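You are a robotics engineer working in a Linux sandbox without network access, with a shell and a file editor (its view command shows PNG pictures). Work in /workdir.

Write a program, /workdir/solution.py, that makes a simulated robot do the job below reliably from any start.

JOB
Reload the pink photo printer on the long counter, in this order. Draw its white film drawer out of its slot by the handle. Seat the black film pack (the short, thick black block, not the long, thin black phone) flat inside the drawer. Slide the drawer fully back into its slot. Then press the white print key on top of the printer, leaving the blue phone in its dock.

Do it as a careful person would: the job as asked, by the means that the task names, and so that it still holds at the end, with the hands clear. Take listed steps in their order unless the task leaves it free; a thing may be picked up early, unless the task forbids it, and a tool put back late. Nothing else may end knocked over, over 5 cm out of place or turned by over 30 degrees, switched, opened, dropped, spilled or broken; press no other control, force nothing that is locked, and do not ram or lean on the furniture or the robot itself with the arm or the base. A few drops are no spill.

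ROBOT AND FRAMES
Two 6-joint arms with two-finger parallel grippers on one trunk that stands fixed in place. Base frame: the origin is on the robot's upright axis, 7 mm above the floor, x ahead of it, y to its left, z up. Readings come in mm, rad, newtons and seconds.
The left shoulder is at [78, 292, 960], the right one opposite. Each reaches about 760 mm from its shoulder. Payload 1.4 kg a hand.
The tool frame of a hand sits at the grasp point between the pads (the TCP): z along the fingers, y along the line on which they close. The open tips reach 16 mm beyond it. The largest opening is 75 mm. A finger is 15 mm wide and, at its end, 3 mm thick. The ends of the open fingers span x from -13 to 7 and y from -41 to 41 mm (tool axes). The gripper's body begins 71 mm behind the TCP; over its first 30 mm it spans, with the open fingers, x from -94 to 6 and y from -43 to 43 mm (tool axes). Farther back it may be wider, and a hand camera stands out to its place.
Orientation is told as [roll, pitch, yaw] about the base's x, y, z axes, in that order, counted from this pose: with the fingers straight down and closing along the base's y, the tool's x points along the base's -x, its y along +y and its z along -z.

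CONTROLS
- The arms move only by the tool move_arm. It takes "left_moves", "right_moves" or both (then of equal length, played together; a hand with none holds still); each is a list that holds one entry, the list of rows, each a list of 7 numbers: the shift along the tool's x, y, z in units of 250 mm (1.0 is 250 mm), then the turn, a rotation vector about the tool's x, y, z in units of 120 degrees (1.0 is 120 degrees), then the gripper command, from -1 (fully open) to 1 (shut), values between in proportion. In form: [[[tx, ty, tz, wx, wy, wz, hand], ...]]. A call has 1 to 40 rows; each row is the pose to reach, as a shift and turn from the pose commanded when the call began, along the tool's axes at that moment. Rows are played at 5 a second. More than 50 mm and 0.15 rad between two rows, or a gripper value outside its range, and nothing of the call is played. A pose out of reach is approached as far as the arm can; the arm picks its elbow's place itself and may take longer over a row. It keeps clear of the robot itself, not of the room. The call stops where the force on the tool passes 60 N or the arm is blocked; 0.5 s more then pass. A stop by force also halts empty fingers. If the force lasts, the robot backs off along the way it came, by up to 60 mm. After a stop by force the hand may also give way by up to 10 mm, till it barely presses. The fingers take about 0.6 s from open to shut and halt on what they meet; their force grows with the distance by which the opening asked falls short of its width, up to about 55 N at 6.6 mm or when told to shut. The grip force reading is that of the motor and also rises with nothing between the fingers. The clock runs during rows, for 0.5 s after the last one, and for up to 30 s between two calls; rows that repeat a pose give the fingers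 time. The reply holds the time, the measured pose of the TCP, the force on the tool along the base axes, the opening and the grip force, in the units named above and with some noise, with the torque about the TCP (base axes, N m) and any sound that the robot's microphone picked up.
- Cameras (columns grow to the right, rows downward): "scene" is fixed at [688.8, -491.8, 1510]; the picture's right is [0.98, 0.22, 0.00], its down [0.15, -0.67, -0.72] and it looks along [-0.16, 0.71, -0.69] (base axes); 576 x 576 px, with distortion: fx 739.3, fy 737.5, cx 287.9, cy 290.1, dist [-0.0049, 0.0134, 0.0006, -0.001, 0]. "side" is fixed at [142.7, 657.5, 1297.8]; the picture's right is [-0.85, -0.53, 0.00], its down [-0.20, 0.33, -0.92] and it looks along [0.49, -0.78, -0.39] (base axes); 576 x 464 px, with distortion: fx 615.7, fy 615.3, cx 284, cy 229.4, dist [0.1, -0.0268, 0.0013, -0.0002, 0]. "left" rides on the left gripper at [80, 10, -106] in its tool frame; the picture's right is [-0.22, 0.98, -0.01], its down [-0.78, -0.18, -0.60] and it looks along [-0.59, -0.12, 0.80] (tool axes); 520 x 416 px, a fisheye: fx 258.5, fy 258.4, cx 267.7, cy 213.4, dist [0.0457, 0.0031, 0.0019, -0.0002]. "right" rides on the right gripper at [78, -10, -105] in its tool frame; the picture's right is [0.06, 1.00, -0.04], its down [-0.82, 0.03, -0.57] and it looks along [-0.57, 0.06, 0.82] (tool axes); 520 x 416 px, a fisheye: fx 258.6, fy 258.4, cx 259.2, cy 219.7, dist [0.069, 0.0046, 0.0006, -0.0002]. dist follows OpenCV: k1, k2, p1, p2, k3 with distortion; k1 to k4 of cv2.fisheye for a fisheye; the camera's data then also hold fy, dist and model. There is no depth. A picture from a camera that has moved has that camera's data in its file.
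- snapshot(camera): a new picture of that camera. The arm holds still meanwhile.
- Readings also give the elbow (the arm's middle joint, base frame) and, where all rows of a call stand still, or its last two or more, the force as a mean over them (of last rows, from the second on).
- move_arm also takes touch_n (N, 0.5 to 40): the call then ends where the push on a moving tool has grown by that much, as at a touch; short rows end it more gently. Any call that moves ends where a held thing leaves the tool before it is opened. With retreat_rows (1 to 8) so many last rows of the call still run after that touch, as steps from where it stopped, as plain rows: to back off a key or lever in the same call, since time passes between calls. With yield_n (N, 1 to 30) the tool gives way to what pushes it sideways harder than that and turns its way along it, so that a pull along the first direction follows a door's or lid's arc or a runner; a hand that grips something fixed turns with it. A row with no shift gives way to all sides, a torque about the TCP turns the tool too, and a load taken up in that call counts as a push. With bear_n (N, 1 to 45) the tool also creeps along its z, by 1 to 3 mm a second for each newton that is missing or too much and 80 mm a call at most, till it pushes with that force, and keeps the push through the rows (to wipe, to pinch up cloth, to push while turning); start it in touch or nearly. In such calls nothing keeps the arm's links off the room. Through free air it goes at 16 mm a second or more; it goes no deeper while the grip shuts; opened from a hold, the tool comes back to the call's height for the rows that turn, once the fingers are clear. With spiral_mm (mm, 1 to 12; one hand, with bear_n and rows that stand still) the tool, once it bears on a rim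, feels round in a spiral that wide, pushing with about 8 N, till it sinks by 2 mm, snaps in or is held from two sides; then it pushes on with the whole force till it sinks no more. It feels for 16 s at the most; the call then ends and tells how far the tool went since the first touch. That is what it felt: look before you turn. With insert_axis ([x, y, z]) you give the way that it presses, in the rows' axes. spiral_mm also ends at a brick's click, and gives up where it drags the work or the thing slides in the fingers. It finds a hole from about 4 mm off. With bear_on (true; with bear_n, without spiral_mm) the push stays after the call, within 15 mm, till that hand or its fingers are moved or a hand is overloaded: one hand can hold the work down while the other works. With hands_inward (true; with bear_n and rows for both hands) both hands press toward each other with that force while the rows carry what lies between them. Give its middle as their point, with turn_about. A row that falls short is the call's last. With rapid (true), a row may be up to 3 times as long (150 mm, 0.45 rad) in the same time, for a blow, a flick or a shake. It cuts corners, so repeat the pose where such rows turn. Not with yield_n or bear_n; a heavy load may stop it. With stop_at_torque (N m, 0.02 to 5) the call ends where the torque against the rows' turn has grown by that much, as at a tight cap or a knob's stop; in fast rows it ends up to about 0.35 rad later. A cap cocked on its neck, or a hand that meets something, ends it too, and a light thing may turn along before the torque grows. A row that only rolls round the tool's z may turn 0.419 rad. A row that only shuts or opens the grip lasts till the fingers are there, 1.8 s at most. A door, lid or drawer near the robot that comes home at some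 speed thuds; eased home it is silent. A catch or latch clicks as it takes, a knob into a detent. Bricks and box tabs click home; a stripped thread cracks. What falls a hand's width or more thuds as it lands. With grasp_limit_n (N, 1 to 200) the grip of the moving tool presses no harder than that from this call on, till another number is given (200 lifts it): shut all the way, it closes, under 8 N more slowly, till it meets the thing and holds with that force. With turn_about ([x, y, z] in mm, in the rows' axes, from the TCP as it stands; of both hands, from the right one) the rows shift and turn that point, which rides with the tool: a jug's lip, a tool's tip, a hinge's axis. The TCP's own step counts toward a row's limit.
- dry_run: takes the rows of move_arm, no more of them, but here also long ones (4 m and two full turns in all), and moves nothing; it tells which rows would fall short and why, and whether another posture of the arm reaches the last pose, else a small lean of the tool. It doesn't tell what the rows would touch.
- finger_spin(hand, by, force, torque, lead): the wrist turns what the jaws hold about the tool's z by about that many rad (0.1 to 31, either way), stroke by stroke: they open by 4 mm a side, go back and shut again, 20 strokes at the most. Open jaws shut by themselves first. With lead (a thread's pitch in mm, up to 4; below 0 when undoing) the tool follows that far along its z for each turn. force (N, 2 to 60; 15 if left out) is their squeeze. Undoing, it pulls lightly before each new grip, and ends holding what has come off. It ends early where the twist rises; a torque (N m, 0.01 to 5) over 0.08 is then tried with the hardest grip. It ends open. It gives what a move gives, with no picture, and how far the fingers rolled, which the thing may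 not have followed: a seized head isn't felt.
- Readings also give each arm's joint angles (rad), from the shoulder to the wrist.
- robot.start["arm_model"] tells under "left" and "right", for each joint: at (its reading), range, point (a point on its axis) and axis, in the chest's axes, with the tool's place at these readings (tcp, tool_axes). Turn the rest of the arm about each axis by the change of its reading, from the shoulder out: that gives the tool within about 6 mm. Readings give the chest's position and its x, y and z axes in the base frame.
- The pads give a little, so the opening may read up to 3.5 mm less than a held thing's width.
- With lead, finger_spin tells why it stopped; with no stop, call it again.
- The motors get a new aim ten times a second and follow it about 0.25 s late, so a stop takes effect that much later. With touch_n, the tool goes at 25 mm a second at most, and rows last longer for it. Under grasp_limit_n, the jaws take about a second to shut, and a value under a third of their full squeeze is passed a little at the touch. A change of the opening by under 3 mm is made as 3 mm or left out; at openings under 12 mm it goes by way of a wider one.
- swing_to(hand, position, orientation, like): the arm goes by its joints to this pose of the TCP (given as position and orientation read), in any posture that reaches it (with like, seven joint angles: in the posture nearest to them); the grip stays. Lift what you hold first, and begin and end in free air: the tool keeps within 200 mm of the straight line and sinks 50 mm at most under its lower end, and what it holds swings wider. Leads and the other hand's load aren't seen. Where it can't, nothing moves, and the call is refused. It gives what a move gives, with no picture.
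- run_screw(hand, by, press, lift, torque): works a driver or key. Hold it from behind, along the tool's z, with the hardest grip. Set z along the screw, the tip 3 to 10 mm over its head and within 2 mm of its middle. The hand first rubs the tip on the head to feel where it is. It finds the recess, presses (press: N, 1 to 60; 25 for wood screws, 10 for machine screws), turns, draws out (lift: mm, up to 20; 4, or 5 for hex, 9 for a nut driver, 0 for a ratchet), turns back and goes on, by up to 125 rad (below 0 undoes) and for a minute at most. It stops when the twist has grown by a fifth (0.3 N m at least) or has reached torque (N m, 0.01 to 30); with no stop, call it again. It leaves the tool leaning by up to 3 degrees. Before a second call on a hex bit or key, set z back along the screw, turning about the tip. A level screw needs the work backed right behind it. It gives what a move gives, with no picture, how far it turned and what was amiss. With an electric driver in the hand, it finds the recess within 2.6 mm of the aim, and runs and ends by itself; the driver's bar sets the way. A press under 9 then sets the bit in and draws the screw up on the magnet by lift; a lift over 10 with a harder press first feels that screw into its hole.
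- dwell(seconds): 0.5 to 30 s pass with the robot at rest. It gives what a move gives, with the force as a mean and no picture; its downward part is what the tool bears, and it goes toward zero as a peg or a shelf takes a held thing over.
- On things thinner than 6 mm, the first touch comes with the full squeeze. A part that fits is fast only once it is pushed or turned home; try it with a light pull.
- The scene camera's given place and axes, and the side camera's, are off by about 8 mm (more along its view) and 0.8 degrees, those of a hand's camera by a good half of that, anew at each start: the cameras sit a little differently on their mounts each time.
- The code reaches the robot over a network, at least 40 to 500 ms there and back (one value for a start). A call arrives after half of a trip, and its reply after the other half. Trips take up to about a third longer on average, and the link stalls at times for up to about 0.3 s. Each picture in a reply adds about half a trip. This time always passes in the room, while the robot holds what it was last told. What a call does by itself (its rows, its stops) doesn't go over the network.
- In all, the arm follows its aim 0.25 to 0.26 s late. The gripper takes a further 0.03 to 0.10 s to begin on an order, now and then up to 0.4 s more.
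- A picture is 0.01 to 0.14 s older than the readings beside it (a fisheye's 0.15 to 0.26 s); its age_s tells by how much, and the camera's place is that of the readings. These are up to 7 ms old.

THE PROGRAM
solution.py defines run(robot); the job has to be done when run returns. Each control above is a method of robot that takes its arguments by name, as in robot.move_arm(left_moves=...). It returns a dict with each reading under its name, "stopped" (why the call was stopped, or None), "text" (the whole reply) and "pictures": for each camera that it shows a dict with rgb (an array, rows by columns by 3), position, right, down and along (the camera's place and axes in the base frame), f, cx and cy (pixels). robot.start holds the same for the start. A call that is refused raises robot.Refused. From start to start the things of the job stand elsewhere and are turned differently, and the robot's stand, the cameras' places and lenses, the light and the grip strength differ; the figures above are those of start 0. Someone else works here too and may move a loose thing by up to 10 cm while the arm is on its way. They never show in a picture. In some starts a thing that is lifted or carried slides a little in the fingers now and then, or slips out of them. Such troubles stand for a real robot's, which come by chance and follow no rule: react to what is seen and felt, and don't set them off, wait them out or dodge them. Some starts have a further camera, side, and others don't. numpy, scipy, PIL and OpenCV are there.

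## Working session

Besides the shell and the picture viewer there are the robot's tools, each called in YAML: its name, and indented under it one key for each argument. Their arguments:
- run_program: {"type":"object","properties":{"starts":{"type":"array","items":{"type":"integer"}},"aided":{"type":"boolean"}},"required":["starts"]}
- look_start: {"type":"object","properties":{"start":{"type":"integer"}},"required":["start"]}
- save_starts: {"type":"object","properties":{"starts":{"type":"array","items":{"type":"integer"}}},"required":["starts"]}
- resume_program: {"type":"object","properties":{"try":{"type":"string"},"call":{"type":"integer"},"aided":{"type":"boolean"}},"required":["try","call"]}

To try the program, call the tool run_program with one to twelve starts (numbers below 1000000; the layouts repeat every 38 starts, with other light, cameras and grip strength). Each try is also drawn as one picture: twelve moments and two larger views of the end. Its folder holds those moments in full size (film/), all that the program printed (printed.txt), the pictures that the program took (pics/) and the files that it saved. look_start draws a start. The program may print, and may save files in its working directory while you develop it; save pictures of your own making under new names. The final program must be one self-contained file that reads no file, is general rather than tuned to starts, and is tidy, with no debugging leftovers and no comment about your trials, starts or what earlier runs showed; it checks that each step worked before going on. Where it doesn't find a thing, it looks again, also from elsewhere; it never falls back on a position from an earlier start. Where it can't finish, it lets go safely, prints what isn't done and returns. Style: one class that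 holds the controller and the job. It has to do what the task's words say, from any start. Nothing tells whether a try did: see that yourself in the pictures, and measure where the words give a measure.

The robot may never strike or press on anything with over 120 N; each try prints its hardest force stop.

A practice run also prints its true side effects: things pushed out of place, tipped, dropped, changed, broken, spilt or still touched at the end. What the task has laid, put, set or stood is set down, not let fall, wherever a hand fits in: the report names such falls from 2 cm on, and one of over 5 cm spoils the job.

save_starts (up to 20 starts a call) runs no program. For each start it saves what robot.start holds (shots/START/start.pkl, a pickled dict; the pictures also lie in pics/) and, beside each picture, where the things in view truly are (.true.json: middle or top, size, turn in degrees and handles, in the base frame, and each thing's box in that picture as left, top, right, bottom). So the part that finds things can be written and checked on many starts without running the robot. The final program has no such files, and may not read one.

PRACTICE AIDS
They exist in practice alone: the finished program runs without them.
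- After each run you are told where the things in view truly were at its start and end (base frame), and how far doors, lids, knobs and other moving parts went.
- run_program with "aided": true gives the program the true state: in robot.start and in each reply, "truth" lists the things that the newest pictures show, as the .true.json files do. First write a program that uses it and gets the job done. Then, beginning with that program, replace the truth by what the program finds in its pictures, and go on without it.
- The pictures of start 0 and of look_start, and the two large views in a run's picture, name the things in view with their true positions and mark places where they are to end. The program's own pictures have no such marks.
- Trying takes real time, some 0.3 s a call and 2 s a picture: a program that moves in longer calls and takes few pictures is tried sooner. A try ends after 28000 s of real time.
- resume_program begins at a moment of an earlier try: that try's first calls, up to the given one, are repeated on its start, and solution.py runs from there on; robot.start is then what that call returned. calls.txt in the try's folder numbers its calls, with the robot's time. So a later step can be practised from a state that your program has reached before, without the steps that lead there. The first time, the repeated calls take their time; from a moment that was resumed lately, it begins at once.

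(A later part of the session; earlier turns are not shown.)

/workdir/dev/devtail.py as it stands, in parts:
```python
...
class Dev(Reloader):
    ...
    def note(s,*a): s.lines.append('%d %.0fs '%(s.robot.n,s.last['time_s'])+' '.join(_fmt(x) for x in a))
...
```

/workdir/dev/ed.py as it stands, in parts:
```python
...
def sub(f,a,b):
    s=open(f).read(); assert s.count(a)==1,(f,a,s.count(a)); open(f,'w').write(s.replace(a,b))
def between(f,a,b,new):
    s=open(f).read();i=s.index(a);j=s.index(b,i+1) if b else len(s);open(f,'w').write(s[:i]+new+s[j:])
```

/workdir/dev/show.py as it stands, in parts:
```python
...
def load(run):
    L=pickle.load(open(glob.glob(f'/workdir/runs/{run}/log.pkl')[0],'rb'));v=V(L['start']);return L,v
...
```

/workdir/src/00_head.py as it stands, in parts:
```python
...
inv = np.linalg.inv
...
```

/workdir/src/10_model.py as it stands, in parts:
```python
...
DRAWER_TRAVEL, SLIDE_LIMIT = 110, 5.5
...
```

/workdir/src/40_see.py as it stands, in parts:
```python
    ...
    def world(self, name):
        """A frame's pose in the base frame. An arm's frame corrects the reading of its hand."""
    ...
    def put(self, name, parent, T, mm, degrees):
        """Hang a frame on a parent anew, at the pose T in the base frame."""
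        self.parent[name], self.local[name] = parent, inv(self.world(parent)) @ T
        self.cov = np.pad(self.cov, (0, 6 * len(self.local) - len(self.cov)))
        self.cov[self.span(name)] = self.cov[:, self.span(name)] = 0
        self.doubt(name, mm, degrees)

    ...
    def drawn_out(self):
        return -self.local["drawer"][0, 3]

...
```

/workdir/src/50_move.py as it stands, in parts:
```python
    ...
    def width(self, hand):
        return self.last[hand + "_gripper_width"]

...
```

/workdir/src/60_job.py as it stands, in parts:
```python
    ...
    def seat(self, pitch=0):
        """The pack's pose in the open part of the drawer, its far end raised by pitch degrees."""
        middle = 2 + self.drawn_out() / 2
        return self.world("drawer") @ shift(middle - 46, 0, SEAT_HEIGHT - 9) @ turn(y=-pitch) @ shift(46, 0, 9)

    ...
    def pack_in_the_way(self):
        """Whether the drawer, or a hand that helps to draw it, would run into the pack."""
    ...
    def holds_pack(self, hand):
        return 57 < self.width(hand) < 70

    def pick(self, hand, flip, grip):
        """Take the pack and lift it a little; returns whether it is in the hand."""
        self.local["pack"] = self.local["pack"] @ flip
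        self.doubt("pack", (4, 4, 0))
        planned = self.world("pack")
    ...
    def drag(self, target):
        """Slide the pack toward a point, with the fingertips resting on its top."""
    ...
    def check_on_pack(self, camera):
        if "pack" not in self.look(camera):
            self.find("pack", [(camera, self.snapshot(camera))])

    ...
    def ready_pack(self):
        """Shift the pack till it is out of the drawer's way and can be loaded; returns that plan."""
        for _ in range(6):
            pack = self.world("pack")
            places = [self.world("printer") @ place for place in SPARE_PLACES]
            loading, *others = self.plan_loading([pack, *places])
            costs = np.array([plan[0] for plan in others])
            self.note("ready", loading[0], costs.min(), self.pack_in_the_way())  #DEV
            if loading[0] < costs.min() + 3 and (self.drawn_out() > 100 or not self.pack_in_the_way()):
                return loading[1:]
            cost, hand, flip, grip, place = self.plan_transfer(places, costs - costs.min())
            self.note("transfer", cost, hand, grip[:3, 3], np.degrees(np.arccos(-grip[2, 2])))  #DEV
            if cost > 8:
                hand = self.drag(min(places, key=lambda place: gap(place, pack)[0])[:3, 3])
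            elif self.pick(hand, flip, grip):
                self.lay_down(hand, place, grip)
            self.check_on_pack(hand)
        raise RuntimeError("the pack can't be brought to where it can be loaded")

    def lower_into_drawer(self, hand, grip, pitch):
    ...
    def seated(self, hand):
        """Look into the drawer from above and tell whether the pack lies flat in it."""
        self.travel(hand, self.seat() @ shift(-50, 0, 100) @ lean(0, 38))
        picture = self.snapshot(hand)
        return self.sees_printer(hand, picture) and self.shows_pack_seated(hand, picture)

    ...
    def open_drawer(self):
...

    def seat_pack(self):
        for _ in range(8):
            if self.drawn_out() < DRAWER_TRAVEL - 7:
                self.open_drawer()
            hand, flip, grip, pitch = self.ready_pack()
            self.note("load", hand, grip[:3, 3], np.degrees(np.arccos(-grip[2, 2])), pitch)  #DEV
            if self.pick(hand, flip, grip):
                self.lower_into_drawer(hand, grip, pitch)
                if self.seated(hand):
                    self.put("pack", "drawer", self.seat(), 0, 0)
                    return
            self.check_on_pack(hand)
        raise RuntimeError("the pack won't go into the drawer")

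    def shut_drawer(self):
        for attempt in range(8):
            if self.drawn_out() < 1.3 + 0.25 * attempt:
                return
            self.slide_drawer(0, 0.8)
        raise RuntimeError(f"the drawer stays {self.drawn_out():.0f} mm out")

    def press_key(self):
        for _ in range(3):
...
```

```bash
cd /workdir && cat src/40_see.py
```

```text
    # ---------------------------------------------------------------- what is where

    def world(self, name):
        """A frame's pose in the base frame. An arm's frame corrects the reading of its hand."""
        if name is None:
            return np.eye(4)
        above = self.world(self.parent[name])
        if name in HANDS:
            return above @ pose(axes=self.reading(name)[:3, :3])
        if name.endswith(" arm"):
            above = pose(self.reading(name.split()[0])[:3, 3])
        return above @ self.local[name]

    def chain(self, name):
        return [] if name is None else [name] + self.chain(self.parent[name])

    def span(self, name):
        first = 6 * list(self.local).index(name)
        return slice(first, first + 6)

    def doubt(self, name, mm, degrees=0):
        """Widen the uncertainty of a frame, along and about its own axes."""
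        sigma = np.r_[np.broadcast_to(mm, 3), np.radians(np.broadcast_to(degrees, 3))]
        self.cov[self.span(name), self.span(name)] += np.diag(sigma ** 2)

    def put(self, name, parent, T, mm, degrees):
        """Hang a frame on a parent anew, at the pose T in the base frame."""
        self.parent[name], self.local[name] = parent, inv(self.world(parent)) @ T
        self.cov = np.pad(self.cov, (0, 6 * len(self.local) - len(self.cov)))
        self.cov[self.span(name)] = self.cov[:, self.span(name)] = 0
        self.doubt(name, mm, degrees)

    def belief(self):
        return dict(self.parent), dict(self.local), self.cov.copy()

    def believe(self, belief, change=None):
        self.parent, self.local, self.cov = dict(belief[0]), dict(belief[1]), belief[2].copy()
        if change is not None:
            change = change.reshape(-1, 6)
            for name, move, axes in zip(list(self.local), change[:, :3], rot(change[:, 3:])):
                self.local[name] = self.local[name] @ pose(move, axes)

    def start_frames(self):
        self.parent, self.local, self.cov = {}, {}, np.zeros((0, 0))
        self.put("counter", None, shift(z=COUNTER_GUESS), (0, 0, 15), 0)
        for name, parent in (("printer", "counter"), ("drawer", "printer"), ("pack", "counter")):
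            self.put(name, parent, shift(z=5000), 0, 0)
        for hand in HANDS:
            self.put(hand + " arm", None, np.eye(4), 7, 3)
            self.put(hand, hand + " arm", np.eye(4), 0, 0)
        for camera, picture in self.robot.start["pictures"].items():
            axes = np.array([picture[key] for key in ("right", "down", "along")]).T
            place = pose(picture["position"], rot(rotvec(axes)))
            if camera in HANDS:
                self.put(camera + " camera", camera, place, (2.5, 2.5, 5), 0.35)
            else:
                self.put(camera + " camera", None, place, (5, 5, 9), 0.6)

    @staticmethod
    def hand_solids(hand, opening):
        solids = [(hand, "hull", corners) for corners in HULL]
        for colour, sections in (("finger", FINGER), ("hull", FINGER_ROOT)):
            for side, pair in itertools.product((-1, 1), zip(sections[1:], sections)):
                corners = [(xs[i], side * (opening / 2 + ys[j]), z)
                           for i in (0, 1) for j in (0, 1) for z, xs, ys in pair]
                solids.append((hand, colour, np.array(corners, float)))
        return solids

    def solids(self):
        """The modelled solids: frame, colour and corners in that frame."""
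        things = SOLIDS[:-1] + HELD_PACK if self.parent["pack"] in HANDS else SOLIDS
        return things + [solid for hand in HANDS for solid in self.hand_solids(hand, self.width(hand))]

    def drawn_out(self):
        return -self.local["drawer"][0, 3]

    def expect_drawer(self, drawn_out, mm):
        self.put("drawer", "printer", self.world("printer") @ shift(-drawn_out), (mm, 0, 0), 0)

    # ---------------------------------------------------------------- seeing

    def outline(self, camera, picture, frames):
        """Points along those edges of the frames' solids that should show in the picture."""
        solids = self.solids()
        to_camera = inv(self.world(camera + " camera"))
        places = {name: to_camera @ self.world(name) for name in {s[0] for s in solids}}
        owner = np.array([s[0] for s in solids] + ["counter", "room"])
        colour = np.array([s[1] for s in solids] + ["wood", "room"])
        own = np.array([s[2] for s in solids])
        corners = np.array([apply(places[s[0]], s[2]) for s in solids])
        quads = corners[:, FACES]
        normal = unit(np.cross(quads[:, :, 3] - quads[:, :, 0], quads[:, :, 2] - quads[:, :, 1]))
        normal *= np.sign(np.sum(normal * (quads.mean(2) - corners.mean(1)[:, None]), -1))[..., None]
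        offset = np.sum(normal * quads.mean(2), -1)
        counter = to_camera @ self.world("counter")
        printer = to_camera @ self.world("printer")

        def cast(rays):
            """The solid that each ray meets first, and at which multiple of its length."""
            slope = normal.astype(np.float32) @ rays.T.astype(np.float32) + 1e-9
            t = offset.astype(np.float32)[..., None] / slope
            enter = np.where(slope < 0, t, -1e9).max(1)
            enter[(enter > np.where(slope > 0, t, 1e9).min(1)) | (enter < 0)] = 1e9
            ground = counter[:3, 2] @ counter[:3, 3] / np.minimum(rays @ counter[:3, 2], -1e-3)
            depth = (rays * ground[:, None] - printer[:3, 3]) @ printer[:3, 0]
            behind = len(solids) + (abs(depth) > COUNTER_REACH)
            return np.where(enter.min(0) < 1e9, enter.argmin(0), behind), enter.min(0)

        chosen = np.flatnonzero(np.isin(owner, frames))
        ends = unit(corners[chosen][:, EDGES])
        counts = (norm(ends[:, :, 0] - ends[:, :, 1], axis=-1) * picture["f"] / 4).astype(int).ravel()
        line = np.repeat(np.arange(counts.size), counts)
        part = ((np.arange(line.size) - (np.cumsum(counts) - counts)[line] + 0.5) / counts[line])[:, None]
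        solid, (a, b) = chosen[line // 12], EDGES[line % 12].T
        along = corners[solid, b] - corners[solid, a]
        points = corners[solid, a] + part * along
        aside = unit(np.cross(along, points)) * norm(points, axis=1)[:, None] * 1.2 / picture["f"]
        pixels = project(picture, points)
        plus, minus = cast(points + aside)[0], cast(points - aside)[0]
        tone = np.log(np.array([COLOURS[name] for name in colour]) + 15.0) @ OPPONENT.T
        mine = np.isin(owner, frames) | (np.arange(len(owner)) >= len(solids))
        keep = (self.in_view(picture, points) & (colour[plus] != colour[minus])
                & ((1 - cast(points)[1]) * norm(points, axis=1) < 0.6)
                & ((plus == solid) | (minus == solid))
                & (colour[plus] != "hull") & (colour[minus] != "hull")
                & (norm(tone[plus] - tone[minus], axis=1) > np.where(mine[plus] & mine[minus], 0.2, 0.5)))
        # The pack's edges are faint in the drawer's shade, and below a side that mirrors the counter.
        facing = abs(np.sum(unit(np.cross(along, places["pack"][:3, 2])) * unit(points), 1))
        mirrored = (abs(facing - 0.2) < 0.1) & (own[solid, b, 2] < 0)
        faint = (owner[solid] == "pack") & (mirrored | (owner[plus] == "drawer") | (owner[minus] == "drawer"))
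        edges = {"frame": owner[solid], "point": own[solid, a] + part * (own[solid, b] - own[solid, a]),
                 "normal": unit(project(picture, points + aside) - pixels),
                 "contrast": (tone[plus] - tone[minus]) * np.where(faint, 0.15, 1)[:, None], "line": line}
        edges.update(solid=solid, a=a, b=b, part=part, plus=colour[plus], minus=colour[minus])  #DEV
        return {key: value[keep] for key, value in edges.items()}

    @staticmethod
    def in_view(picture, points):
        pixels = project(picture, points)
        size = np.array(picture["rgb"].shape[1::-1])
        return np.all((pixels > 4) & (pixels < size - 5), -1) & (unit(points)[..., 2] > 0.55)

    def motion(self, camera, picture, edges):
        """The edge points' pixels, and how these move with each frame's shift and turn."""
        view = self.world(camera + " camera")
        seen = np.zeros((len(edges["point"]), 3))
        moves = np.zeros((len(seen), len(self.cov), 3))
        for frame in set(edges["frame"]):
            rows = edges["frame"] == frame
            points = apply(self.world(frame), edges["point"][rows])
            seen[rows] = apply(inv(view), points)
            for sign, chain in ((1, self.chain(frame)), (-1, self.chain(camera + " camera"))):
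                for name in chain:
                    T = self.world(name)
                    swing = np.cross(T[:3, :3].T, points[:, None] - T[:3, 3])
                    both = np.concatenate([T[:3, :3].T + 0 * swing, swing], 1)
                    moves[rows, self.span(name)] += sign * both @ view[:3, :3]
        pixels = project(picture, seen)
        slope = (project(picture, seen[:, None] + 0.01 * np.eye(3)) - pixels[:, None]) / 0.01
        return pixels, np.swapaxes(moves @ slope, 1, 2)

    @staticmethod
    def agreement(picture, blur, edges, pixels, raw=False):
        """How much of each edge's expected contrast shows at pixels[:, edge]; 1 is all of it."""
        if ("steps", blur) not in picture:
            rgb = picture["rgb"].astype(np.float32)
            level = cv2.GaussianBlur(rgb, (0, 0), 7) + 15
            smooth = cv2.GaussianBlur(rgb, (0, 0), blur) * np.float32(2.5 * np.hypot(blur, 1.1))
            picture["steps", blur] = [np.gradient(smooth, axis=axis) / level @ OPPONENT.T for axis in (1, 0)]
        step = sum(sample(image, pixels) * edges["normal"][:, [i]].astype(np.float32)
                   for i, image in enumerate(picture["steps", blur]))
        if raw: return step  #DEV
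        # Shading can weaken or reverse a small step in brightness, but hardly one in hue.
        bright, hue = edges["contrast"][:, 0], edges["contrast"][:, 1:]
        light = step[..., 0] * np.sign(bright)
        light = np.maximum(light, -light * np.interp(abs(bright), (0.3, 1.0), (0.4, -0.6)))
        tint = np.sum(step[..., 1:] * hue / np.maximum(norm(hue, axis=1), 0.2)[:, None], -1)
        stray = np.sqrt(np.maximum(np.sum(step[..., 1:] ** 2, -1) - tint ** 2, 0))
        return np.maximum(light + 1.5 * tint - 0.7 * stray, 0) / (0.35 + 0.6 * norm(edges["contrast"], axis=1))

    def support(self, picture, blur, edges, pixels):
        return np.minimum(self.agreement(picture, blur, edges, pixels) / 0.5, 1).mean(-1)

    def guesses(self, picture, edges, pixels, moves):
        """A few distinct likely corrections, in units of the uncertainty, by a random search."""
        some = np.linspace(0, len(pixels) - 1, min(len(pixels), 140)).astype(int)
        edges = {key: value[some] for key, value in edges.items()}
        pixels, moves = pixels[some], moves[some].reshape(2 * len(some), -1)
        _, reach, ways = np.linalg.svd(moves / np.sqrt(len(some)), full_matrices=False)
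        ways, reach = ways[reach > 0.4], reach[reach > 0.4]
        if not len(reach):
            return [np.zeros(moves.shape[1])]
        count = int(np.clip(60 * np.prod(np.maximum(reach / 2.5, 1)), 300, 6000))
        tries = self.random.normal(size=(count, len(reach))) * self.random.uniform(0.5, 1.8, (count, 1))
        for blur, scatter in ((3, 3.0), (3, 2.0), (1.6, 1.2), (1.6, 0.8), (1.6, None)):
            moved = pixels + (tries @ (ways @ moves.T)).reshape(len(tries), -1, 2)
            score = self.support(picture, blur, edges, moved) - 0.004 * np.sum(tries ** 2, 1)
            tries = tries[np.argsort(-score)]
            if scatter:
                noise = self.random.normal(size=(12, 40, len(reach))) * np.minimum(scatter / reach, 0.6)
                tries = np.r_[tries[:40], (tries[:40] + noise).reshape(-1, len(reach))]
        best = [tries[0]]
        for other in tries[:120]:
            if len(best) < 3 and all(norm((other - one) * reach) > 4 for one in best):
                best.append(other)
        return [one @ ways for one in best]

    def refine(self, camera, picture, frames, prior, root, z):
        """Gauss-Newton fit of the outline to the nearest edges; returns its merit and belief."""
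        for slack in (2.5, 1.5, 1.0):
            self.believe(prior, root @ z)
            edges = self.outline(camera, picture, frames)
            if len(edges["line"]) < 12:
                return 0, prior
            pixels, moves = self.motion(camera, picture, edges)
            A = np.einsum("ni,nik->nk", edges["normal"], moves) @ root
            s = np.arange(-7, 7.01, 0.5)[:, None]
            r = self.agreement(picture, 0.8, edges, pixels + s[..., None] * edges["normal"])
            bend = np.minimum(r[:-2] + r[2:] - 2 * r[1:-1], -1e-6)
            peak = (r[1:-1] > r[:-2]) & (r[1:-1] >= r[2:])
            where = s[1:-1] + 0.25 * np.clip((r[:-2] - r[2:]) / bend, -1, 1) + A @ z
            strength = peak * np.minimum(r[1:-1] / 0.5, 1) ** 2
            # Points of one edge share their errors, so a long edge counts for little more than a short one.
            trust = 1 / (0.8 ** 2 + 0.45 ** 2 * np.bincount(edges["line"])[edges["line"]])
            for _ in range(6):
                weight = strength * np.exp(-0.5 * ((where - A @ z) / slack) ** 2)
                support = np.sqrt(weight.max(0))
                weight *= trust / (weight.sum(0) + 0.15)
                information = np.eye(len(z)) + A.T @ (weight.sum(0)[:, None] * A)
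                z = np.linalg.solve(information, A.T @ (weight * where).sum(0))
        self.believe(prior, root @ z)
        self.cov = root @ np.linalg.solve(information, root.T)
        parts = [support[edges["frame"] == frame] for frame in frames]
        weakest = min([support.mean()] + [part.mean() for part in parts if len(part) >= 25])
        merit = (support.mean() + weakest) / 2 - 0.004 * z @ z
        self.dev.append(dict(edges=edges, A=A, z=z, w=weight.sum(0), res=(weight * where).sum(0) / (weight.sum(0) + 1e-9) - A @ z, merit=merit, support=support, trust=trust))  #DEV
        return merit, self.belief()

    def fit(self, camera, picture, frames, least=0.5):
        """Correct the belief by the frames' outline; returns the fit's merit, 0 if it is poor."""
        self.dev = []  #DEV
        prior = self.belief()
        edges = self.outline(camera, picture, frames)
        if len(edges["line"]) < 12:
            return 0
        variance, ways = np.linalg.eigh(self.cov)
        root = ways[:, variance > 1e-10] * np.sqrt(variance[variance > 1e-10])
        pixels, moves = self.motion(camera, picture, edges)
        fits = [self.refine(camera, picture, frames, prior, root, z)
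                for z in self.guesses(picture, edges, pixels, moves @ root)]
        merit, belief = max(fits, key=lambda fit: fit[0])
        self.believe(belief if merit >= least else prior)
        self.dev.sort(key=lambda d: -d["merit"])  #DEV
        return merit if merit >= least else 0

    def candidates(self, camera, picture, thing):
        """Likely poses of a thing: its top view is matched with the picture laid on the counter."""
        frames, height, headings = THINGS[thing]
        to_camera = inv(self.world(camera + " camera"))
        tone = np.log(cv2.GaussianBlur(picture["rgb"], (0, 0), 1) + np.float32(15)) @ OPPONENT.T
        hidden = np.zeros(tone.shape[:2], np.uint8)
        for frame, _, corners in self.solids():
            seen = apply(to_camera @ self.world(frame), corners)
            if frame not in frames and self.in_view(picture, seen).any():
                cv2.fillConvexPoly(hidden, cv2.convexHull(project(picture, seen).astype(np.int32)), 1)
        grid = np.stack(np.meshgrid(*[np.arange(*span, CELL) for span in SEARCH_AREA], height), -1)[:, :, 0]
        seen = apply(to_camera @ self.world("counter"), grid)
        pixels = project(picture, seen)
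        shown = self.in_view(picture, seen) & (sample(hidden, pixels) == 0)
        if not shown.any():
            return []
        top = sample(tone, pixels)
        top[~shown] = np.median(top[shown], 0)
        solids = sorted((s for s in SOLIDS if s[0] in frames), key=lambda s: s[2][:, 2].max())
        middle = solids[-1][2].mean(0)
        found = []
        for heading in headings:
            shapes = [apply(turn(z=heading), s[2] - middle)[:, :2] / CELL for s in solids]
            low, high = np.min(shapes, (0, 1)).round() - 4, np.max(shapes, (0, 1)).round() + 4
            view = np.full((*(high - low + 1).astype(int)[::-1], 3), COLOURS["wood"], np.uint8)
            for solid, shape in zip(solids, shapes):
                cv2.fillConvexPoly(view, cv2.convexHull((shape - low).round().astype(np.int32)), COLOURS[solid[1]])
            view = np.log(cv2.GaussianBlur(view, (0, 0), 0.8) + np.float32(15)) @ OPPONENT.T
            likeness = cv2.matchTemplate(top, view, cv2.TM_CCOEFF_NORMED)
            contrast = cv2.matchTemplate(top, view, cv2.TM_CCOEFF) / np.sum((view - view.mean((0, 1))) ** 2)
            score = np.maximum(likeness, 0) * np.clip(contrast / 0.4, 0, 1)
            for row, column in np.argwhere((score > 0.25) & (score == cv2.dilate(score, np.ones((9, 9))))):
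                x, y = grid[row, column, :2] - low * CELL
                found.append((score[row, column], shift(x, y) @ turn(z=heading)))
        best = []
        for _, T in sorted(found, key=lambda item: -item[0]):
            if len(best) < 4 and all(norm(T[:2, 3] - other[:2, 3]) > 40 for other in best):
                best.append(T)
        bottom = min(s[2][:, 2].min() for s in solids)
        return [self.world("counter") @ T @ shift(-middle[0], -middle[1], -bottom) for T in best]

    def lightness(self, camera, picture, frame, points):
        """The logarithm of the brightness at rows of a frame's points."""
        seen = apply(inv(self.world(camera + " camera")) @ self.world(frame), points)
        return np.log(sample(picture["rgb"], project(picture, seen)).mean(-1) + 15)

    def lettering(self, camera, picture, frame, places):
        """How well the label stands out from the pack's top, were the pack at one of the places."""
        strips = apply(np.array(places), box((-2, 2, -24, -16, 16, 24), range(-26, 27, 2), [9]))
        light = self.lightness(camera, picture, frame, strips).reshape(len(places), 6, -1).mean(2)
        return np.max(light[:, :2].mean(1) - light[:, 2:].max(1))

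    def misgivings(self, camera, picture):
        """How many signs speak against the fitted block being the pack: cut off, patchy, no label."""
        corners = apply(inv(self.world(camera + " camera")) @ self.world("pack"), PACK)
        plain = box((-38, -30, -22, 22, 30, 38), range(-24, 25, 8), [9])
        spread = np.ptp(np.percentile(self.lightness(camera, picture, "pack", plain[None]), (10, 90)))
        return np.count_nonzero([self.in_view(picture, corners).sum() < 7, spread > 0.55,
                                 self.lettering(camera, picture, "pack", [shift()]) < 0.18])

    def shows_pack_seated(self, camera, picture):
        """Whether the pack is inside the drawer and covers neither its rims nor the printer's top."""
        across, along = np.linspace(-42, 42, 15), np.linspace(8, 92, 15)
        rims = [np.r_[box([1.5 + d], across, [RIM_HEIGHT]), box(along, (-46.5 + d, 46.5 + d), [RIM_HEIGHT])]
                for d in (-1.5, 0, 1.5)]
        rim = np.percentile(self.lightness(camera, picture, "drawer", np.array(rims)).max(0), 8)
        top = np.percentile(self.lightness(camera, picture, "printer", box([6], across, [61.7])[None]), 25)
        middle = box(range(32, 90, 8), range(-14, 15, 7), [SEAT_HEIGHT + 9])[None]
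        inside = np.percentile(self.lightness(camera, picture, "drawer", middle), 65)
        places = [SEATED @ shift(x) @ turn(z=twist) for x in range(-10, 11, 2) for twist in range(-16, 17, 4)]
        self.note("SEATED?", rim - inside, top - inside, self.lettering(camera, picture, "drawer", places))  #DEV
        present = self.lettering(camera, picture, "drawer", places) > 0.2 or rim - inside > 0.6
        return present and rim - inside > 0.25 and top - inside > 0.15

    def search(self, camera, picture, thing):
        """Look for a thing all over the counter; returns whether it was found."""
        prior, fits = self.belief(), []
        starts = [(T @ turn(z=twist), (10, 10, 0), (0, 0, 11))
                  for T in self.candidates(camera, picture, thing)
                  for twist in ((0, 45, 90, 135) if thing == "pack" else (0,))]
        if thing == "pack" and self.drawn_out() > 80:
            starts.append((self.world("drawer") @ SEATED, (5, 7, 0), (0, 0, 8)))
            starts += [(self.world("drawer") @ T, (10, 10, 3), (5, 5, 10)) for T in LEANING]
        for start in starts:
            self.believe(prior)
            self.put(thing, "counter", *start)
            merit = self.fit(camera, picture, THINGS[thing][0], 0.5 if thing == "pack" else 0.58)
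            if thing == "pack":
                merit -= 0.38 * self.misgivings(camera, picture)
            fits.append((merit, self.belief()))
        merit, belief = max(fits, key=lambda fit: fit[0], default=(0, prior))
        self.note("search", camera, thing, sorted(round(f[0], 2) for f in fits)[::-1][:5], [f[0] for f in fits[-5:]])  #DEV
        self.believe(belief if merit > 0.5 else prior)
        return merit > 0.5

    def snapshot(self, camera):
        return self.robot.snapshot(camera=camera)["pictures"][camera]

    def sees_printer(self, camera, picture):
        self.doubt("printer", (1, 1, 0), (0, 0, 0.3))
        if self.fit(camera, picture, ("printer", "drawer"), 0.58):
            return True
        prior = self.belief()
        self.doubt("drawer", (45, 0, 0))
        if self.fit(camera, picture, ("printer", "drawer"), 0.58):
            return True
        self.believe(prior)
        return False

    def sees_pack(self, camera, picture):
        """Whether the pack still lies on the counter about where it was last seen."""
        if self.parent["pack"] != "counter":
            return False
        self.doubt("pack", (6, 6, 0), (0, 0, 4))
        prior = self.belief()
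        merit = self.fit(camera, picture, ("pack",), 0.45)
        if merit > 0.62 or merit and not self.misgivings(camera, picture):
            return True
        self.believe(prior)
        return False

    def look(self, camera):
        """Update the belief from a new picture; returns the things that were where expected."""
        picture = self.snapshot(camera)
        return [thing for thing, sees in (("printer", self.sees_printer), ("pack", self.sees_pack))
                if sees(camera, picture)]

    def sights(self, hand, thing):
        """Whether a thing is where expected, and the hand's camera tells where the hand is from it."""
        seen = self.look(hand)
        return thing in seen or bool(seen) and thing in self.look("scene")

    def check_hold(self, hand):
        """See how the pack sits between the fingers, in case it has slid."""
        picture = self.snapshot(hand)
        self.sees_printer(hand, picture)
        self.doubt("pack", (3, 0.3, 3), (0.5, 4, 0.5))
        self.fit(hand, picture, ("pack",), 0.55)
```

```bash
cd /workdir && cat src/50_move.py; cat dev/mk.sh dev/x_drop.py dev/resume.py dev/devtail.py dev/build.py dev/sumr.py
```

```text
    # ---------------------------------------------------------------- the arms

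    def reading(self, hand):
        axes = Rotation.from_euler("xyz", self.last[hand + "_orientation"]).as_matrix()
        return pose(self.last[hand + "_position"], axes) @ lean(0, 0)

    def joints(self, hand):
        return np.array(self.last[hand + "_joint angles"], float)[JOINTS]

    def width(self, hand):
        return self.last[hand + "_gripper_width"]

    def arm_model(self, hand):
        chest = pose(self.last["chest position"], rot(rotvec(np.transpose(self.last["chest axes"]))))
        model = {key: np.array(value, float) for key, value in self.last["arm_model"][hand].items()}
        low, high = (model["range"][JOINTS] + [0.05, -0.05]).T
        low[ELBOW] = LEAST_BEND
        return {"at": model["at"][JOINTS], "low": low, "high": high,
                "point": apply(chest, model["point"][JOINTS]),
                "axis": unit(model["axis"][JOINTS] @ chest[:3, :3].T),
                "tool": chest @ pose(model["tcp"], rot(rotvec(model["tool_axes"].T)))}

    def forward(self, hand, angles):
        """The tool's poses as they would be read, and the Jacobians, for rows of joint angles."""
        arm, axes, points = self.arms[hand], [], []
        T = np.tile(np.eye(4), (len(angles), 1, 1))
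        step = T.copy()
        for angle, axis, point in zip((angles - arm["at"]).T, arm["axis"], arm["point"]):
            axes.append(T[:, :3, :3] @ axis)
            points.append(apply(T, point)[:, 0])
            step[:, :3, :3] = rot(np.outer(angle, axis))
            step[:, :3, 3] = point - step[:, :3, :3] @ point
            T = T @ step
        T, axes, points = T @ arm["tool"], np.stack(axes, 1), np.stack(points, 1)
        return T, np.swapaxes(np.concatenate([np.cross(axes, T[:, None, :3, 3] - points), axes], 2), 1, 2)

    def corrected(self, hand, poses, sign=1):
        """True poses for read ones; with sign -1, the readings at which true poses are reached."""
        error, poses = self.local[hand + " arm"], np.array(poses)
        poses[..., :3, 3] += sign * error[:3, 3]
        poses[..., :3, :3] = (error[:3, :3] if sign > 0 else error[:3, :3].T) @ poses[..., :3, :3]
        return poses

    def solve(self, hand, goals):
        """Joint angles for true poses of the hand, and by how many mm each falls short."""
        arm, goals = self.arms[hand], self.corrected(hand, goals, -1)
        angles = np.tile([0, 0.9, 1.2, 0.6, 1.57, 0], (len(goals), 1))
        lever = np.repeat([1, 150], 3)
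        for _ in range(30):
            T, J = self.forward(hand, angles)
            error = np.c_[goals[:, :3, 3] - T[:, :3, 3],
                          rotvec(goals[:, :3, :3] @ np.swapaxes(T[:, :3, :3], 1, 2))] * lever
            miss = norm(error, axis=1)
            if miss.max() < 0.01:
                break
            Jt = np.swapaxes(J, 1, 2) * lever
            damped = Jt @ np.swapaxes(Jt, 1, 2) + np.eye(6) * (1 + 100 * miss)[:, None, None]
            step = np.linalg.solve(damped, Jt @ error[..., None])[..., 0]
            angles = np.clip(angles + np.clip(step, -0.5, 0.5), arm["low"], arm["high"])
        return angles, miss

    def strain(self, hand, goals):
        """The cost of poses: under 1 at ease, a few near full stretch, over 10 out of reach."""
        arm, (angles, miss) = self.arms[hand], self.solve(hand, goals)
        spare = np.minimum(angles - arm["low"], arm["high"] - angles)
        return 5 * miss + 4 * np.sum(np.maximum(1 - spare / 0.45, 0) ** 2, 1)

    def hand_points(self, hand, opening):
        """Points all over a hand, its camera and what it holds, in tool axes."""
        points = [fill(solid[2], 4) for solid in self.hand_solids(hand, opening)]
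        points.append(apply(self.local[hand + " camera"], fill(HAND_CAMERA, 4)))
        if self.parent["pack"] == hand:
            points.append(apply(self.local["pack"], fill(PACK, 5)))
        return np.concatenate(points)

    def clearance(self, poses, points, frames=SURROUNDINGS):
        """For each pose, how near the points that ride with it come to the frames' solids."""
        points = apply(np.array(poses), points)
        nearest = np.full(points.shape[:-1], 1e3)
        boxes = [(frame, corners) for frame, _, corners in SOLIDS
                 if frame in frames and self.parent[frame] not in HANDS]
        boxes += [(hand, corners) for hand in HANDS if hand in frames for corners in HULL]
        if "counter" in frames:
            nearest = points[..., 2] - self.world("counter")[2, 3]
            boxes += [("printer", corners) for corners in KEEP_OUT]
        inside = {frame: apply(inv(self.world(frame)), points) for frame in {b[0] for b in boxes}}
        for frame, corners in boxes:
            beyond = np.maximum(corners.min(0) - inside[frame], inside[frame] - corners.max(0))
            nearest = np.minimum(nearest, norm(np.maximum(beyond, 0), axis=-1) + np.minimum(beyond.max(-1), 0))
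        return nearest.min(-1)

    def play(self, hand, aims, **options):
        """Send the joints through the aims; returns whether the arm went all the way."""
        before, rows, went = self.reading(hand), [self.commanded[hand]], True
        for T in self.forward(hand, np.array([*aims, aims[-1]]))[0]:
            distance, angle = gap(rows[-1], T)
            rows += list(blend(rows[-1], T, np.linspace(0, 1, int(max(distance / 48, angle / 8)) + 2)[1:]))
        for first in range(1, len(rows), 40):
            steps = inv(rows[first - 1]) @ np.array(rows[first:first + 40])
            moves = np.c_[steps[:, :3, 3] / 250, rotvec(steps[:, :3, :3]) / np.radians(120),
                          np.full(len(steps), 1 - 2 * self.opening[hand] / OPEN)]
            self.last.update(self.robot.move_arm(**{hand + "_moves": [moves.tolist()]}, **options))
            self.heard += "".join(line for line in self.last["text"].splitlines() if "heard" in line)
            went = not self.last["stopped"] and "as far as the arm can" not in self.last["text"]
            if not went:
                break
        self.commanded[hand], self.aim[hand] = rows[-1], aims[-1]
        if not went:
            for arm in HANDS if self.last["stopped"] else [hand]:
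                self.take_stock(arm)
        distance, angle = gap(before, self.reading(hand))
        way = np.sqrt(distance + 2 * angle)
        self.doubt(hand + " arm", 0.8 + 0.25 * way, 0.15 + 0.035 * way)
        return went

    def take_stock(self, hand):
        """After a call that ended early, make the pose at which the arm stands the commanded one."""
        self.commanded[hand], self.aim[hand] = self.reading(hand), self.joints(hand)
        self.load[hand] = np.zeros(6)
        with contextlib.suppress(self.robot.Refused):
            self.last.update(self.robot.swing_to(
                hand=hand, position=list(self.last[hand + "_position"]),
                orientation=list(self.last[hand + "_orientation"]), like=list(self.last[hand + "_joint angles"])))

    def lead(self, hand):
        """How far each joint's aim is ahead of it against its friction."""
        return np.clip(self.aim[hand] - self.load[hand] - self.joints(hand), -1.3 * FRICTION, 1.3 * FRICTION)

    def follow(self, hand, path, push=(0, 0, 0), **options):
        """Go through rows of joint angles, aiming ahead by the friction, the load and the push."""
        force = np.add(push, (0, 0, PACK_WEIGHT * (self.parent["pack"] == hand)))
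        loads = force @ self.forward(hand, path)[1][:, :3] / STIFFNESS
        loads /= max(abs(loads).max() / MOST_DEFLECTION, 1)
        lead = self.lead(hand)
        # The push changes little by little, for a sudden change makes the fingertips jab.
        former = self.aim[hand] - self.joints(hand) - lead - loads[0]
        fading = int(np.max(abs(former) / (3 * FRICTION))) + 1
        rows = np.minimum(range(max(len(path), fading)), len(path) - 1)
        aims = []
        for row, step in zip(rows, np.diff([self.joints(hand), *path[rows]], axis=0)):
            lead = lead + (np.sign(step) * FRICTION - lead) * np.minimum(abs(step) / 0.006, 1)
            aims.append(path[row] + lead + loads[row] + former * max(1 - (len(aims) + 1) / fading, 0))
        self.load[hand] = loads[-1]
        return self.play(hand, aims, **options)

    def glide(self, hand, goal, pace=8, push=(0, 0, 0)):
        """Move the hand along a straight line."""
        start = self.world(hand)
        return self.follow(hand, self.solve(hand, blend(start, goal, ease(start, goal, pace)))[0], push)

    def trim(self, hand, goal, within=2.5, tries=2):
        """Take out the rest of the position's error with as few joints as will do."""
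        for _ in range(tries):
            error = (goal - self.world(hand))[:3, 3]
            if norm(error / within) < 1:
                return
            error *= min(1, 12 / norm(error))
            J, options = self.forward(hand, self.joints(hand)[None])[1][0], []
            for used in itertools.product((0, 1), repeat=5):
                A = J * [*used, 0]
                stiff = 80 ** 2 * A[3:].T @ A[3:] + 25 ** 2 * np.eye(6)
                step = np.linalg.solve(A[:3].T @ A[:3] + stiff, A[:3].T @ error)
                slack = np.sign(step) * np.maximum(0.8 * FRICTION - np.sign(step) * self.lead(hand), 0)
                cost = (norm(error - A[:3] @ step) ** 2 + step @ stiff @ step
                        + norm(0.12 * slack * norm(J[:3], axis=0)) ** 2)
                options.append((cost, step + slack))
            self.play(hand, [self.aim[hand] + cheapest(options)[1]] * 2)

    def travel(self, hand, goal):
        """Move the hand through free air, as low as keeps it clear of everything."""
        start, options = self.world(hand), []
        points = self.hand_points(hand, max(self.opening[hand], self.width(hand)))
        margin, frames = 16 if self.parent["pack"] == hand else 25, (*SURROUNDINGS, OTHER[hand])
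        for rise in (None, 0, 12, 30, 60, 100):
            stops = [start, goal]
            if rise is not None:
                height = min(max(start[2, 3], goal[2, 3]), self.world("counter")[2, 3] + 90) + rise
                stops[1:1] = [shift(z=height - T[2, 3]) @ T for T in stops if T[2, 3] < height - 5]
            angles = [self.joints(hand), *self.solve(hand, stops[1:])[0]]
            path = np.concatenate([a + np.outer(ease(A, B, 24), b - a)
                                   for a, b, A, B in zip(angles, angles[1:], stops, stops[1:])])
            poses = self.corrected(hand, self.forward(hand, path)[0])
            wanted = np.min([self.clearance(T, points, frames) + 0.25 * norm(poses[:, :3, 3] - T[:3, 3], axis=1)
                             for T in (start, poses[-1])], 0)
            options.append((np.min(self.clearance(poses, points, frames) - np.minimum(wanted, margin)), path))
            if options[-1][0] > -3:
                break
        self.note("travel", hand, goal[:3, 3], [round(o[0]) for o in options])  #DEV
        return self.follow(hand, max(options, key=lambda option: option[0])[1])

    def steer(self, hand, thing, goal):
        """Bring the hand to goal() by its camera; returns False if the thing isn't where it was."""
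        for _ in range(3):
            distance, angle = gap(self.world(hand), goal())
            if distance > 9 or angle > 2.5:
                self.glide(hand, goal(), 10)
            self.trim(hand, goal(), 0.7 * NEAR_ENOUGH, 3)
            if not self.sights(hand, thing):
                return False
            miss = norm((goal() - self.world(hand))[:3, 3] / NEAR_ENOUGH)
            if miss < 1:
                break
        self.note("steer", [miss * 2.5, 0], (goal() - self.world(hand))[:3, 3])  #DEV
        return miss < 4

    def grip(self, hand, opening, push=(0, 0, 0), **options):
        """Set the fingers while the arm stands still."""
        self.opening[hand] = opening
        self.follow(hand, np.tile(self.joints(hand), (2 if opening else 6, 1)), push, **options)

    def park(self, hand):
        if gap(self.world(hand), PARK[hand])[0] > 40:
            self.travel(hand, PARK[hand])
mk () 
{ 
    ( cat x_drop.py;
    echo "OFF=$3;HEIGHT=$4" ) > x1.py;
    python3 resume.py $1 $2 x1.py
}
def tk(d):
    P,o=tprinter(d.T);t=d.T['film pack'];return 'TRUE out %.0f pack'%o,_fmt(apply(inv(P@shift(-o)),t['centre'])[0]),t.get('yaw')
def test(d):
    h=d.parent['pack'];grip=inv(d.local['pack'])
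    G=d.holding_over(d.seat(4)@OFF,grip,HEIGHT)
    d.glide(h,G,6);d.opening[h]=OPEN;d.grip(h,OPEN);d.still_held(h)
    ok=d.seated(h);print('seated',ok,*tk(d))
    if not ok:
        d.check_on_pack(h);print(*[_fmt(x) for x in d.state()])
        try: d.seat_pack()
        except RuntimeError as e: print(e)
        d.snapshot('scene');print(*tk(d))
"""python3 resume.py RUN CALL test.py : builds solution.py = dev source + test(d), with the belief of that moment."""
import sys,pickle,base64,zlib
from build import source
run,call,test=sys.argv[1],int(sys.argv[2]),sys.argv[3]
L=pickle.load(open(f'/workdir/runs/{run}/log.pkl','rb'))
st=dict(L['start']);st['pictures']={c:{k:v for k,v in p.items() if k!='rgb'} for c,p in st['pictures'].items()}
f=[f for f in L['fits'] if f['key'][0]<=call][-1]
blob=base64.b64encode(zlib.compress(pickle.dumps((st,f['post'],f['last'])))).decode()
open('/workdir/solution.py','w').write(source()+'''
import base64,zlib
def tprinter(T):
    d=T['film drawer'];R=rot([0,0,np.arctan2(-d['axis'][1],-d['axis'][0])])
    return pose((np.array(d['centre'])+R@[-54.5+d['now'],0,-17]+np.array(d['handles'][0])+R@[20+d['now'],0,-24])/2,R),d['now']
def tp(d):
    P,o=tprinter(d.T);return _fmt([*P[:3,3],np.degrees(rotvec(P[:3,:3])[2])])+' out %%.1f axz %%.3f'%%(o,d.T['film drawer']['axis'][2])
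def run(robot):
    st,b,last=pickle.loads(zlib.decompress(base64.b64decode("%s")))
    now=dict(robot.start);now.pop('pictures',None)
    class R:
        start={**st,**{k:v for k,v in last.items()},**now};Refused=robot.Refused
        def __getattr__(s,n): return getattr(robot,n)
    d=Dev(R());d.believe(b)
    for h in HANDS:
        w=d.width(h);d.opening[h]=0 if w<10 or d.parent['pack']==h else min(w,75);d.take_stock(h)
    try: test(d)
    except Exception: print(traceback.format_exc()[-900:])
    open('notes.txt','w').write('\\n'.join(d.lines)+'\\n')
    pickle.dump(dict(start=R.start,fits=d.fits,pics=d.pics),open('log.pkl','wb'))
'''%blob+open(test).read())

import pickle, re, time, sys, traceback
np.set_printoptions(precision=1, suppress=True, linewidth=220)
def _fmt(a):
    if isinstance(a,(float,np.floating)): return '%.2f'%a if abs(a)<1 else '%.1f'%a
    if isinstance(a,(list,tuple,np.ndarray)): return '['+' '.join(_fmt(x) for x in a)+']'
    return str(a)
class Spy:
    def __init__(s,robot,owner): s.r=robot;s.o=owner;s.start=robot.start;s.Refused=robot.Refused;s.n=0
    def __getattr__(s,name):
        def f(**k):
            r=getattr(s.r,name)(**k);s.n+=1
            ex=[l for l in r['text'].split('\n') if l and not re.match(r'(time_s|left_|right_|chest|taken|left joints|right joints|stops so far|stopped in)',l)]
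            if ex or r.get('stopped'): s.o.note('!!',name,r.get('stopped'),ex)
            for t in r.get('truth',[]) or []:
                if 'top' not in t: s.o.T[t['name']]=t
            for p in r['pictures'].values(): p['n']=s.n
            return r
        return f
class Dev(Reloader):
    def __init__(s,robot):
        s.lines=[];s.fits=[];s.pics={};s.T={};s.cost=0;s.insearch=False
        super().__init__(Spy(robot,s))
    def note(s,*a): s.lines.append('%d %.0fs '%(s.robot.n,s.last['time_s'])+' '.join(_fmt(x) for x in a))
    def state(s):
        P=s.world('printer');K=inv(s.world('drawer' if s.parent['pack']=='drawer' else 'printer'))@s.world('pack')
        return 'P',np.r_[P[:3,3],np.degrees(rotvec(P[:3,:3])[2])],'out',s.drawn_out(),'K',s.parent['pack'],K[:3,3],Rotation.from_matrix(K[:3,:3]).as_euler('xyz',degrees=True).round(1)
    def search(s,*a):
        s.insearch=True;r=super().search(*a);s.insearch=False;s.keep(a[0],a[1],THINGS[a[2]][0],s.belief(),float(r));s.note('  found',r,*s.state());return r
    def keep(s,camera,picture,frames,b,m):
        key=(picture.get('n',0),camera)
        if key not in s.pics: s.pics[key]={k:(cv2.imencode('.png',v)[1] if k=='rgb' else v) for k,v in picture.items() if isinstance(k,str)}
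        s.fits.append(dict(key=key,frames=frames,prior=b,post=s.belief(),merit=m,last={k:v for k,v in s.last.items() if k not in('pictures','truth')},T=dict(s.T)))
    def fit(s,camera,picture,frames,least=.5):
        b=s.belief();m=super().fit(camera,picture,frames,least)
        if not s.insearch:
            s.keep(camera,picture,frames,b,m)
            if s.dev:
                st=s.state()
                s.note('  fit',camera,frames[0],'OK' if m else 'NO',s.dev[0]['merit'],len(s.dev[0]['w']),*(st[4:] if frames[0]=='pack' else st[:4] if frames[0]=='printer' else ()),*(('arm',s.local[camera+' arm'][:3,3]) if camera in HANDS and frames[0]=='printer' else ()))
        return m
    def glide(s,h,G,*a,**k):
        r=super().glide(h,G,*a,**k);s.note('    glide',h,G[:3,3],'err',s.world(h)[:3,3]-G[:3,3],gap(s.world(h),G)[1],'q',s.joints(h)[2],'w',s.width(h));return r
    def trim(s,h,G,*a,**k):
        n=s.robot.n;r=super().trim(h,G,*a,**k)
        if s.robot.n>n: s.note('    trim',s.robot.n-n,'err',s.world(h)[:3,3]-G[:3,3],gap(s.world(h),G)[1])
        return r
    def grip(s,h,*a,**k):
        p=s.world(h)[:3,3];super().grip(h,*a,**k);s.note('    grip',h,a[0],'w',s.width(h),'moved',s.world(h)[:3,3]-p)
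def run(robot):
    d=Dev(robot);t=time.process_time()
    try: d.run()
    except Exception: print(traceback.format_exc()[-900:])
    print('calls',d.robot.n,'pics',len(d.pics),'cpu %.0f'%(time.process_time()-t),' '.join(_fmt(x) for x in d.state()))
    open('notes.txt','w').write('\n'.join(d.lines)+'\n')
    pickle.dump(dict(start=robot.start,fits=d.fits,pics=d.pics),open('log.pkl','wb'))
import sys,glob
def source(dev=True):
    s=''.join(open(f).read() for f in sorted(glob.glob('/workdir/src/*.py')))
    if dev: return s+open('/workdir/dev/devtail.py').read()
    return ''.join(l for l in s.splitlines(True) if not l.rstrip().endswith('#DEV')).replace(', raw=False','')
if __name__=='__main__':
    open('/workdir/solution.py','w').write(source('final' not in sys.argv))
import sys,glob,re
for pat in sys.argv[1:]:
  for r in sorted(glob.glob(f'/workdir/runs/{pat}*/notes.txt')):
    L=open(r).read().splitlines();ev=[]
    for i,l in enumerate(L):
        w=l.split();k=w[2] if len(w)>2 else ''
        if k=='load': ev.append('L')
        elif k=='transfer': ev.append('D' if float(w[3])>8 else 'T')
        elif k=='search' and w[0]!='0': ev.append('s')
        elif 'at handle' in l: ev.append('H')
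        elif k=='grip' and w[4]=='0' and float(w[6])>12: ev.append('g%.0f'%float(w[6]))
        elif k=='grip' and w[4]=='0' and float(w[6])<2.5: ev.append('g0!')
        elif k=='!!' and 'None [stops so far' not in l: ev.append('click' if 'click' in l else 'thud' if 'thud' in l else '['+l[l.index('!!'):][:90]+']')
        elif k=='fit' and w[5]=='NO': ev.append('no'+w[4][1]+w[0])
        elif k=='steer' and float(w[3][1:])>3.2: ev.append('steer'+w[3][1:])
    print(r.split('/')[-2],' '.join(ev))
```

```bash
cd /workdir/dev && cat ed.py && python3 sumr.py 027 028 && python3 - <<'E'
import json,glob,collections
c=collections.Counter()
for f in glob.glob('/workdir/shots/*/pics/*scene.true.json'):
    j=json.load(open(f))
    L=j if isinstance(j,list) else j.get('things',j)
    for t in L:
        if 'pack' in t['name'] or 'drawer' in t['name'] : c[(t['name'],str(t.get('size')))]+=1
print(c)
E
```

```text
S='/workdir/src/40_see.py';M='/workdir/src/50_move.py';J='/workdir/src/60_job.py';C='/workdir/src/10_model.py';H='/workdir/src/00_head.py';D='/workdir/dev/devtail.py'
def sub(f,a,b):
    s=open(f).read(); assert s.count(a)==1,(f,a,s.count(a)); open(f,'w').write(s.replace(a,b))
def between(f,a,b,new):
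    s=open(f).read();i=s.index(a);j=s.index(b,i+1) if b else len(s);open(f,'w').write(s[:i]+new+s[j:])
027_start0 T g65 noa21 H L g63 H thud click
027_start16 D T g63 H L g63 nor90 nor90 H thud click
027_start17 D noa7 D noa15 noa16 s s D noa22 noa23 s s D noa30 noa31 s s D noa37 noa38 s s D noa45 noa46 s s
027_start18 T noa9 noa10 s T g63 s s H L g63 H click
027_start19 T g63 H L g63 H click
027_start5 T noa7 noa8 s s s T g63 H L g63 H thud click
028_start17 D H L g63 noa66 H click
028_start39 noe0 T g64 H L g64 H click
028_start40 T noa7 noa8 noa9 s s T g63 H L g63 H thud click
028_start41 T g63 noa18 H L g63 H click
028_start42 T g63 H L g63 steer13.7 H click
028_start43 T g63 noa25 s s H L g63 H nor103 click
028_start44 noe0 T g63 H L g63 H thud click
028_start55 D noa20 H L g64 H click
Counter({('film drawer', 'None'): 40, ('film pack', '[64.0, 92.0, 18.0]'): 40, ('film drawer', '[90.0, 108.0]'): 16, ('second counter top drawer', 'None'): 6})
```

```bash
cd /workdir/dev && cp -r ../src ../src_bak3 && python3 - <<'E'
from ed import *
sub(J,'''        return 57 < self.width(hand) < 70
''','''        return 57 < self.width(hand) < 70

    def pack_on_drawer(self):
        x, y, _ = (inv(self.seat()) @ self.world("pack"))[:3, 3]
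        return self.drawn_out() > 60 and abs(x) < 54 and abs(y) < 45
''')
sub(J,'''            if loading[0] < costs.min() + 3 and (self.drawn_out() > 100 or not self.pack_in_the_way()):
                return loading[1:]
''','''            free = self.drawn_out() > 100 or not self.pack_in_the_way()
            if free and loading[0] < costs.min() + 3 or self.pack_on_drawer():
                return loading[1:]
''')
between(J,'    def seat_pack(self):','    def shut_drawer','''    def seat_pack(self):
        nudged = False
        for _ in range(10):
            if self.drawn_out() < DRAWER_TRAVEL - 7:
                self.open_drawer()
                self.check_on_pack("scene")
            # A pack that leans in the drawer is nudged first, and taken anew only if that fails.
            nudged = self.pack_on_drawer() and not nudged
            if nudged:
                hand = self.drag(self.seat()[:3, 3])
            else:
                hand, flip, grip, pitch = self.ready_pack()
                self.note("load", hand, grip[:3, 3], np.degrees(np.arccos(-grip[2, 2])), pitch)  #DEV
                if self.pick(hand, flip, grip):
                    self.lower_into_drawer(hand, grip, pitch)
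            if self.pack_on_drawer() and self.seated(hand):
                self.put("pack", "drawer", self.seat(), 0, 0)
                return
            self.check_on_pack(hand)
        raise RuntimeError("the pack won't go into the drawer")

''')
E
source mk.sh; mk 028_start39 61 "shift(-16)" 34; grep -n "grip\|glide\|at pack" ../runs/032_start39/notes.txt | cut -c1-150 | tail -50
```

```text
1:3 91s     glide left [611.6 99.5 869.7] err [0.41 0.95 -1.6] 0.27 q 0.95 w 63.5
2:4 93s     grip left 75 w 75.0 moved [-1.1 1.6 -1.9]
20:12 108s     glide left [625.4 101.5 878.9] err [-1.0 0.99 -1.6] 0.44 q 0.71 w 0.00
27:17 113s     glide left [625.8 100.3 866.0] err [0.18 0.98 -2.5] 0.22 q 0.77 w 0.00
28:18 114s     glide left [625.8 100.3 864.0] err [-0.22 0.78 -2.1] 0.25 q 0.79 w 0.00
29:19 121s     glide left [530.7 -35.9 864.0] err [-14.1 -0.35 -19.7] 4.0 q 0.86 w 0.00
30:20 123s     glide left [530.7 -35.9 864.0] err [2.5 -1.3 1.8] 0.66 q 0.83 w 0.00
31:21 125s     glide left [530.7 -35.9 896.0] err [0.73 0.25 1.2] 0.28 q 0.70 w 0.00
46:28 138s     glide left [605.5 87.0 877.9] err [0.29 -0.07 -5.2] 0.35 q 0.72 w 75.0
51:33 144s     glide left [604.7 86.7 851.6] err [-0.42 0.44 0.82] 0.24 q 0.84 w 75.0
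52:33 144s at pack [-0.62 0.47 0.65]
53:34 146s     grip left 0 w 66.9 moved [1.1 -1.8 -0.70]
54:35 147s     glide left [605.4 85.4 879.7] err [-0.70 3.5 -13.8] 1.7 q 0.74 w 66.9
59:38 152s     glide left [623.5 100.3 867.5] err [-14.1 -1.2 -15.2] 5.7 q 1.5 w 67.5
62:43 158s     glide left [625.0 101.4 867.5] err [-16.9 -12.7 -21.3] 6.0 q 1.4 w 67.3
66:48 163s     glide left [630.8 103.6 867.5] err [-16.0 -13.9 -21.1] 6.2 q 1.4 w 67.3
70:53 169s     glide left [632.6 105.5 854.4] err [-12.8 -15.6 -9.2] 4.8 q 1.3 w 66.9
74:58 174s     glide left [640.2 106.2 854.4] err [-3.3 5.9 -3.4] 2.0 q 1.4 w 63.5
77:63 180s     glide left [639.7 106.4 854.4] err [-2.3 5.9 -3.4] 1.7 q 1.4 w 63.5
83:72 188s     glide left [640.7 107.2 845.6] err [1.9 0.20 3.0] 0.58 q 1.3 w 63.5
89:81 198s     glide left [640.7 106.9 835.6] err [6.6 -1.4 13.0] 2.3 q 1.3 w 63.5
90:82 199s     grip left 72 w 72.4 moved [-4.2 1.2 -7.6]
91:83 201s     glide left [643.0 106.7 881.1] err [-0.10 1.0 -2.7] 0.26 q 1.3 w 72.4
```

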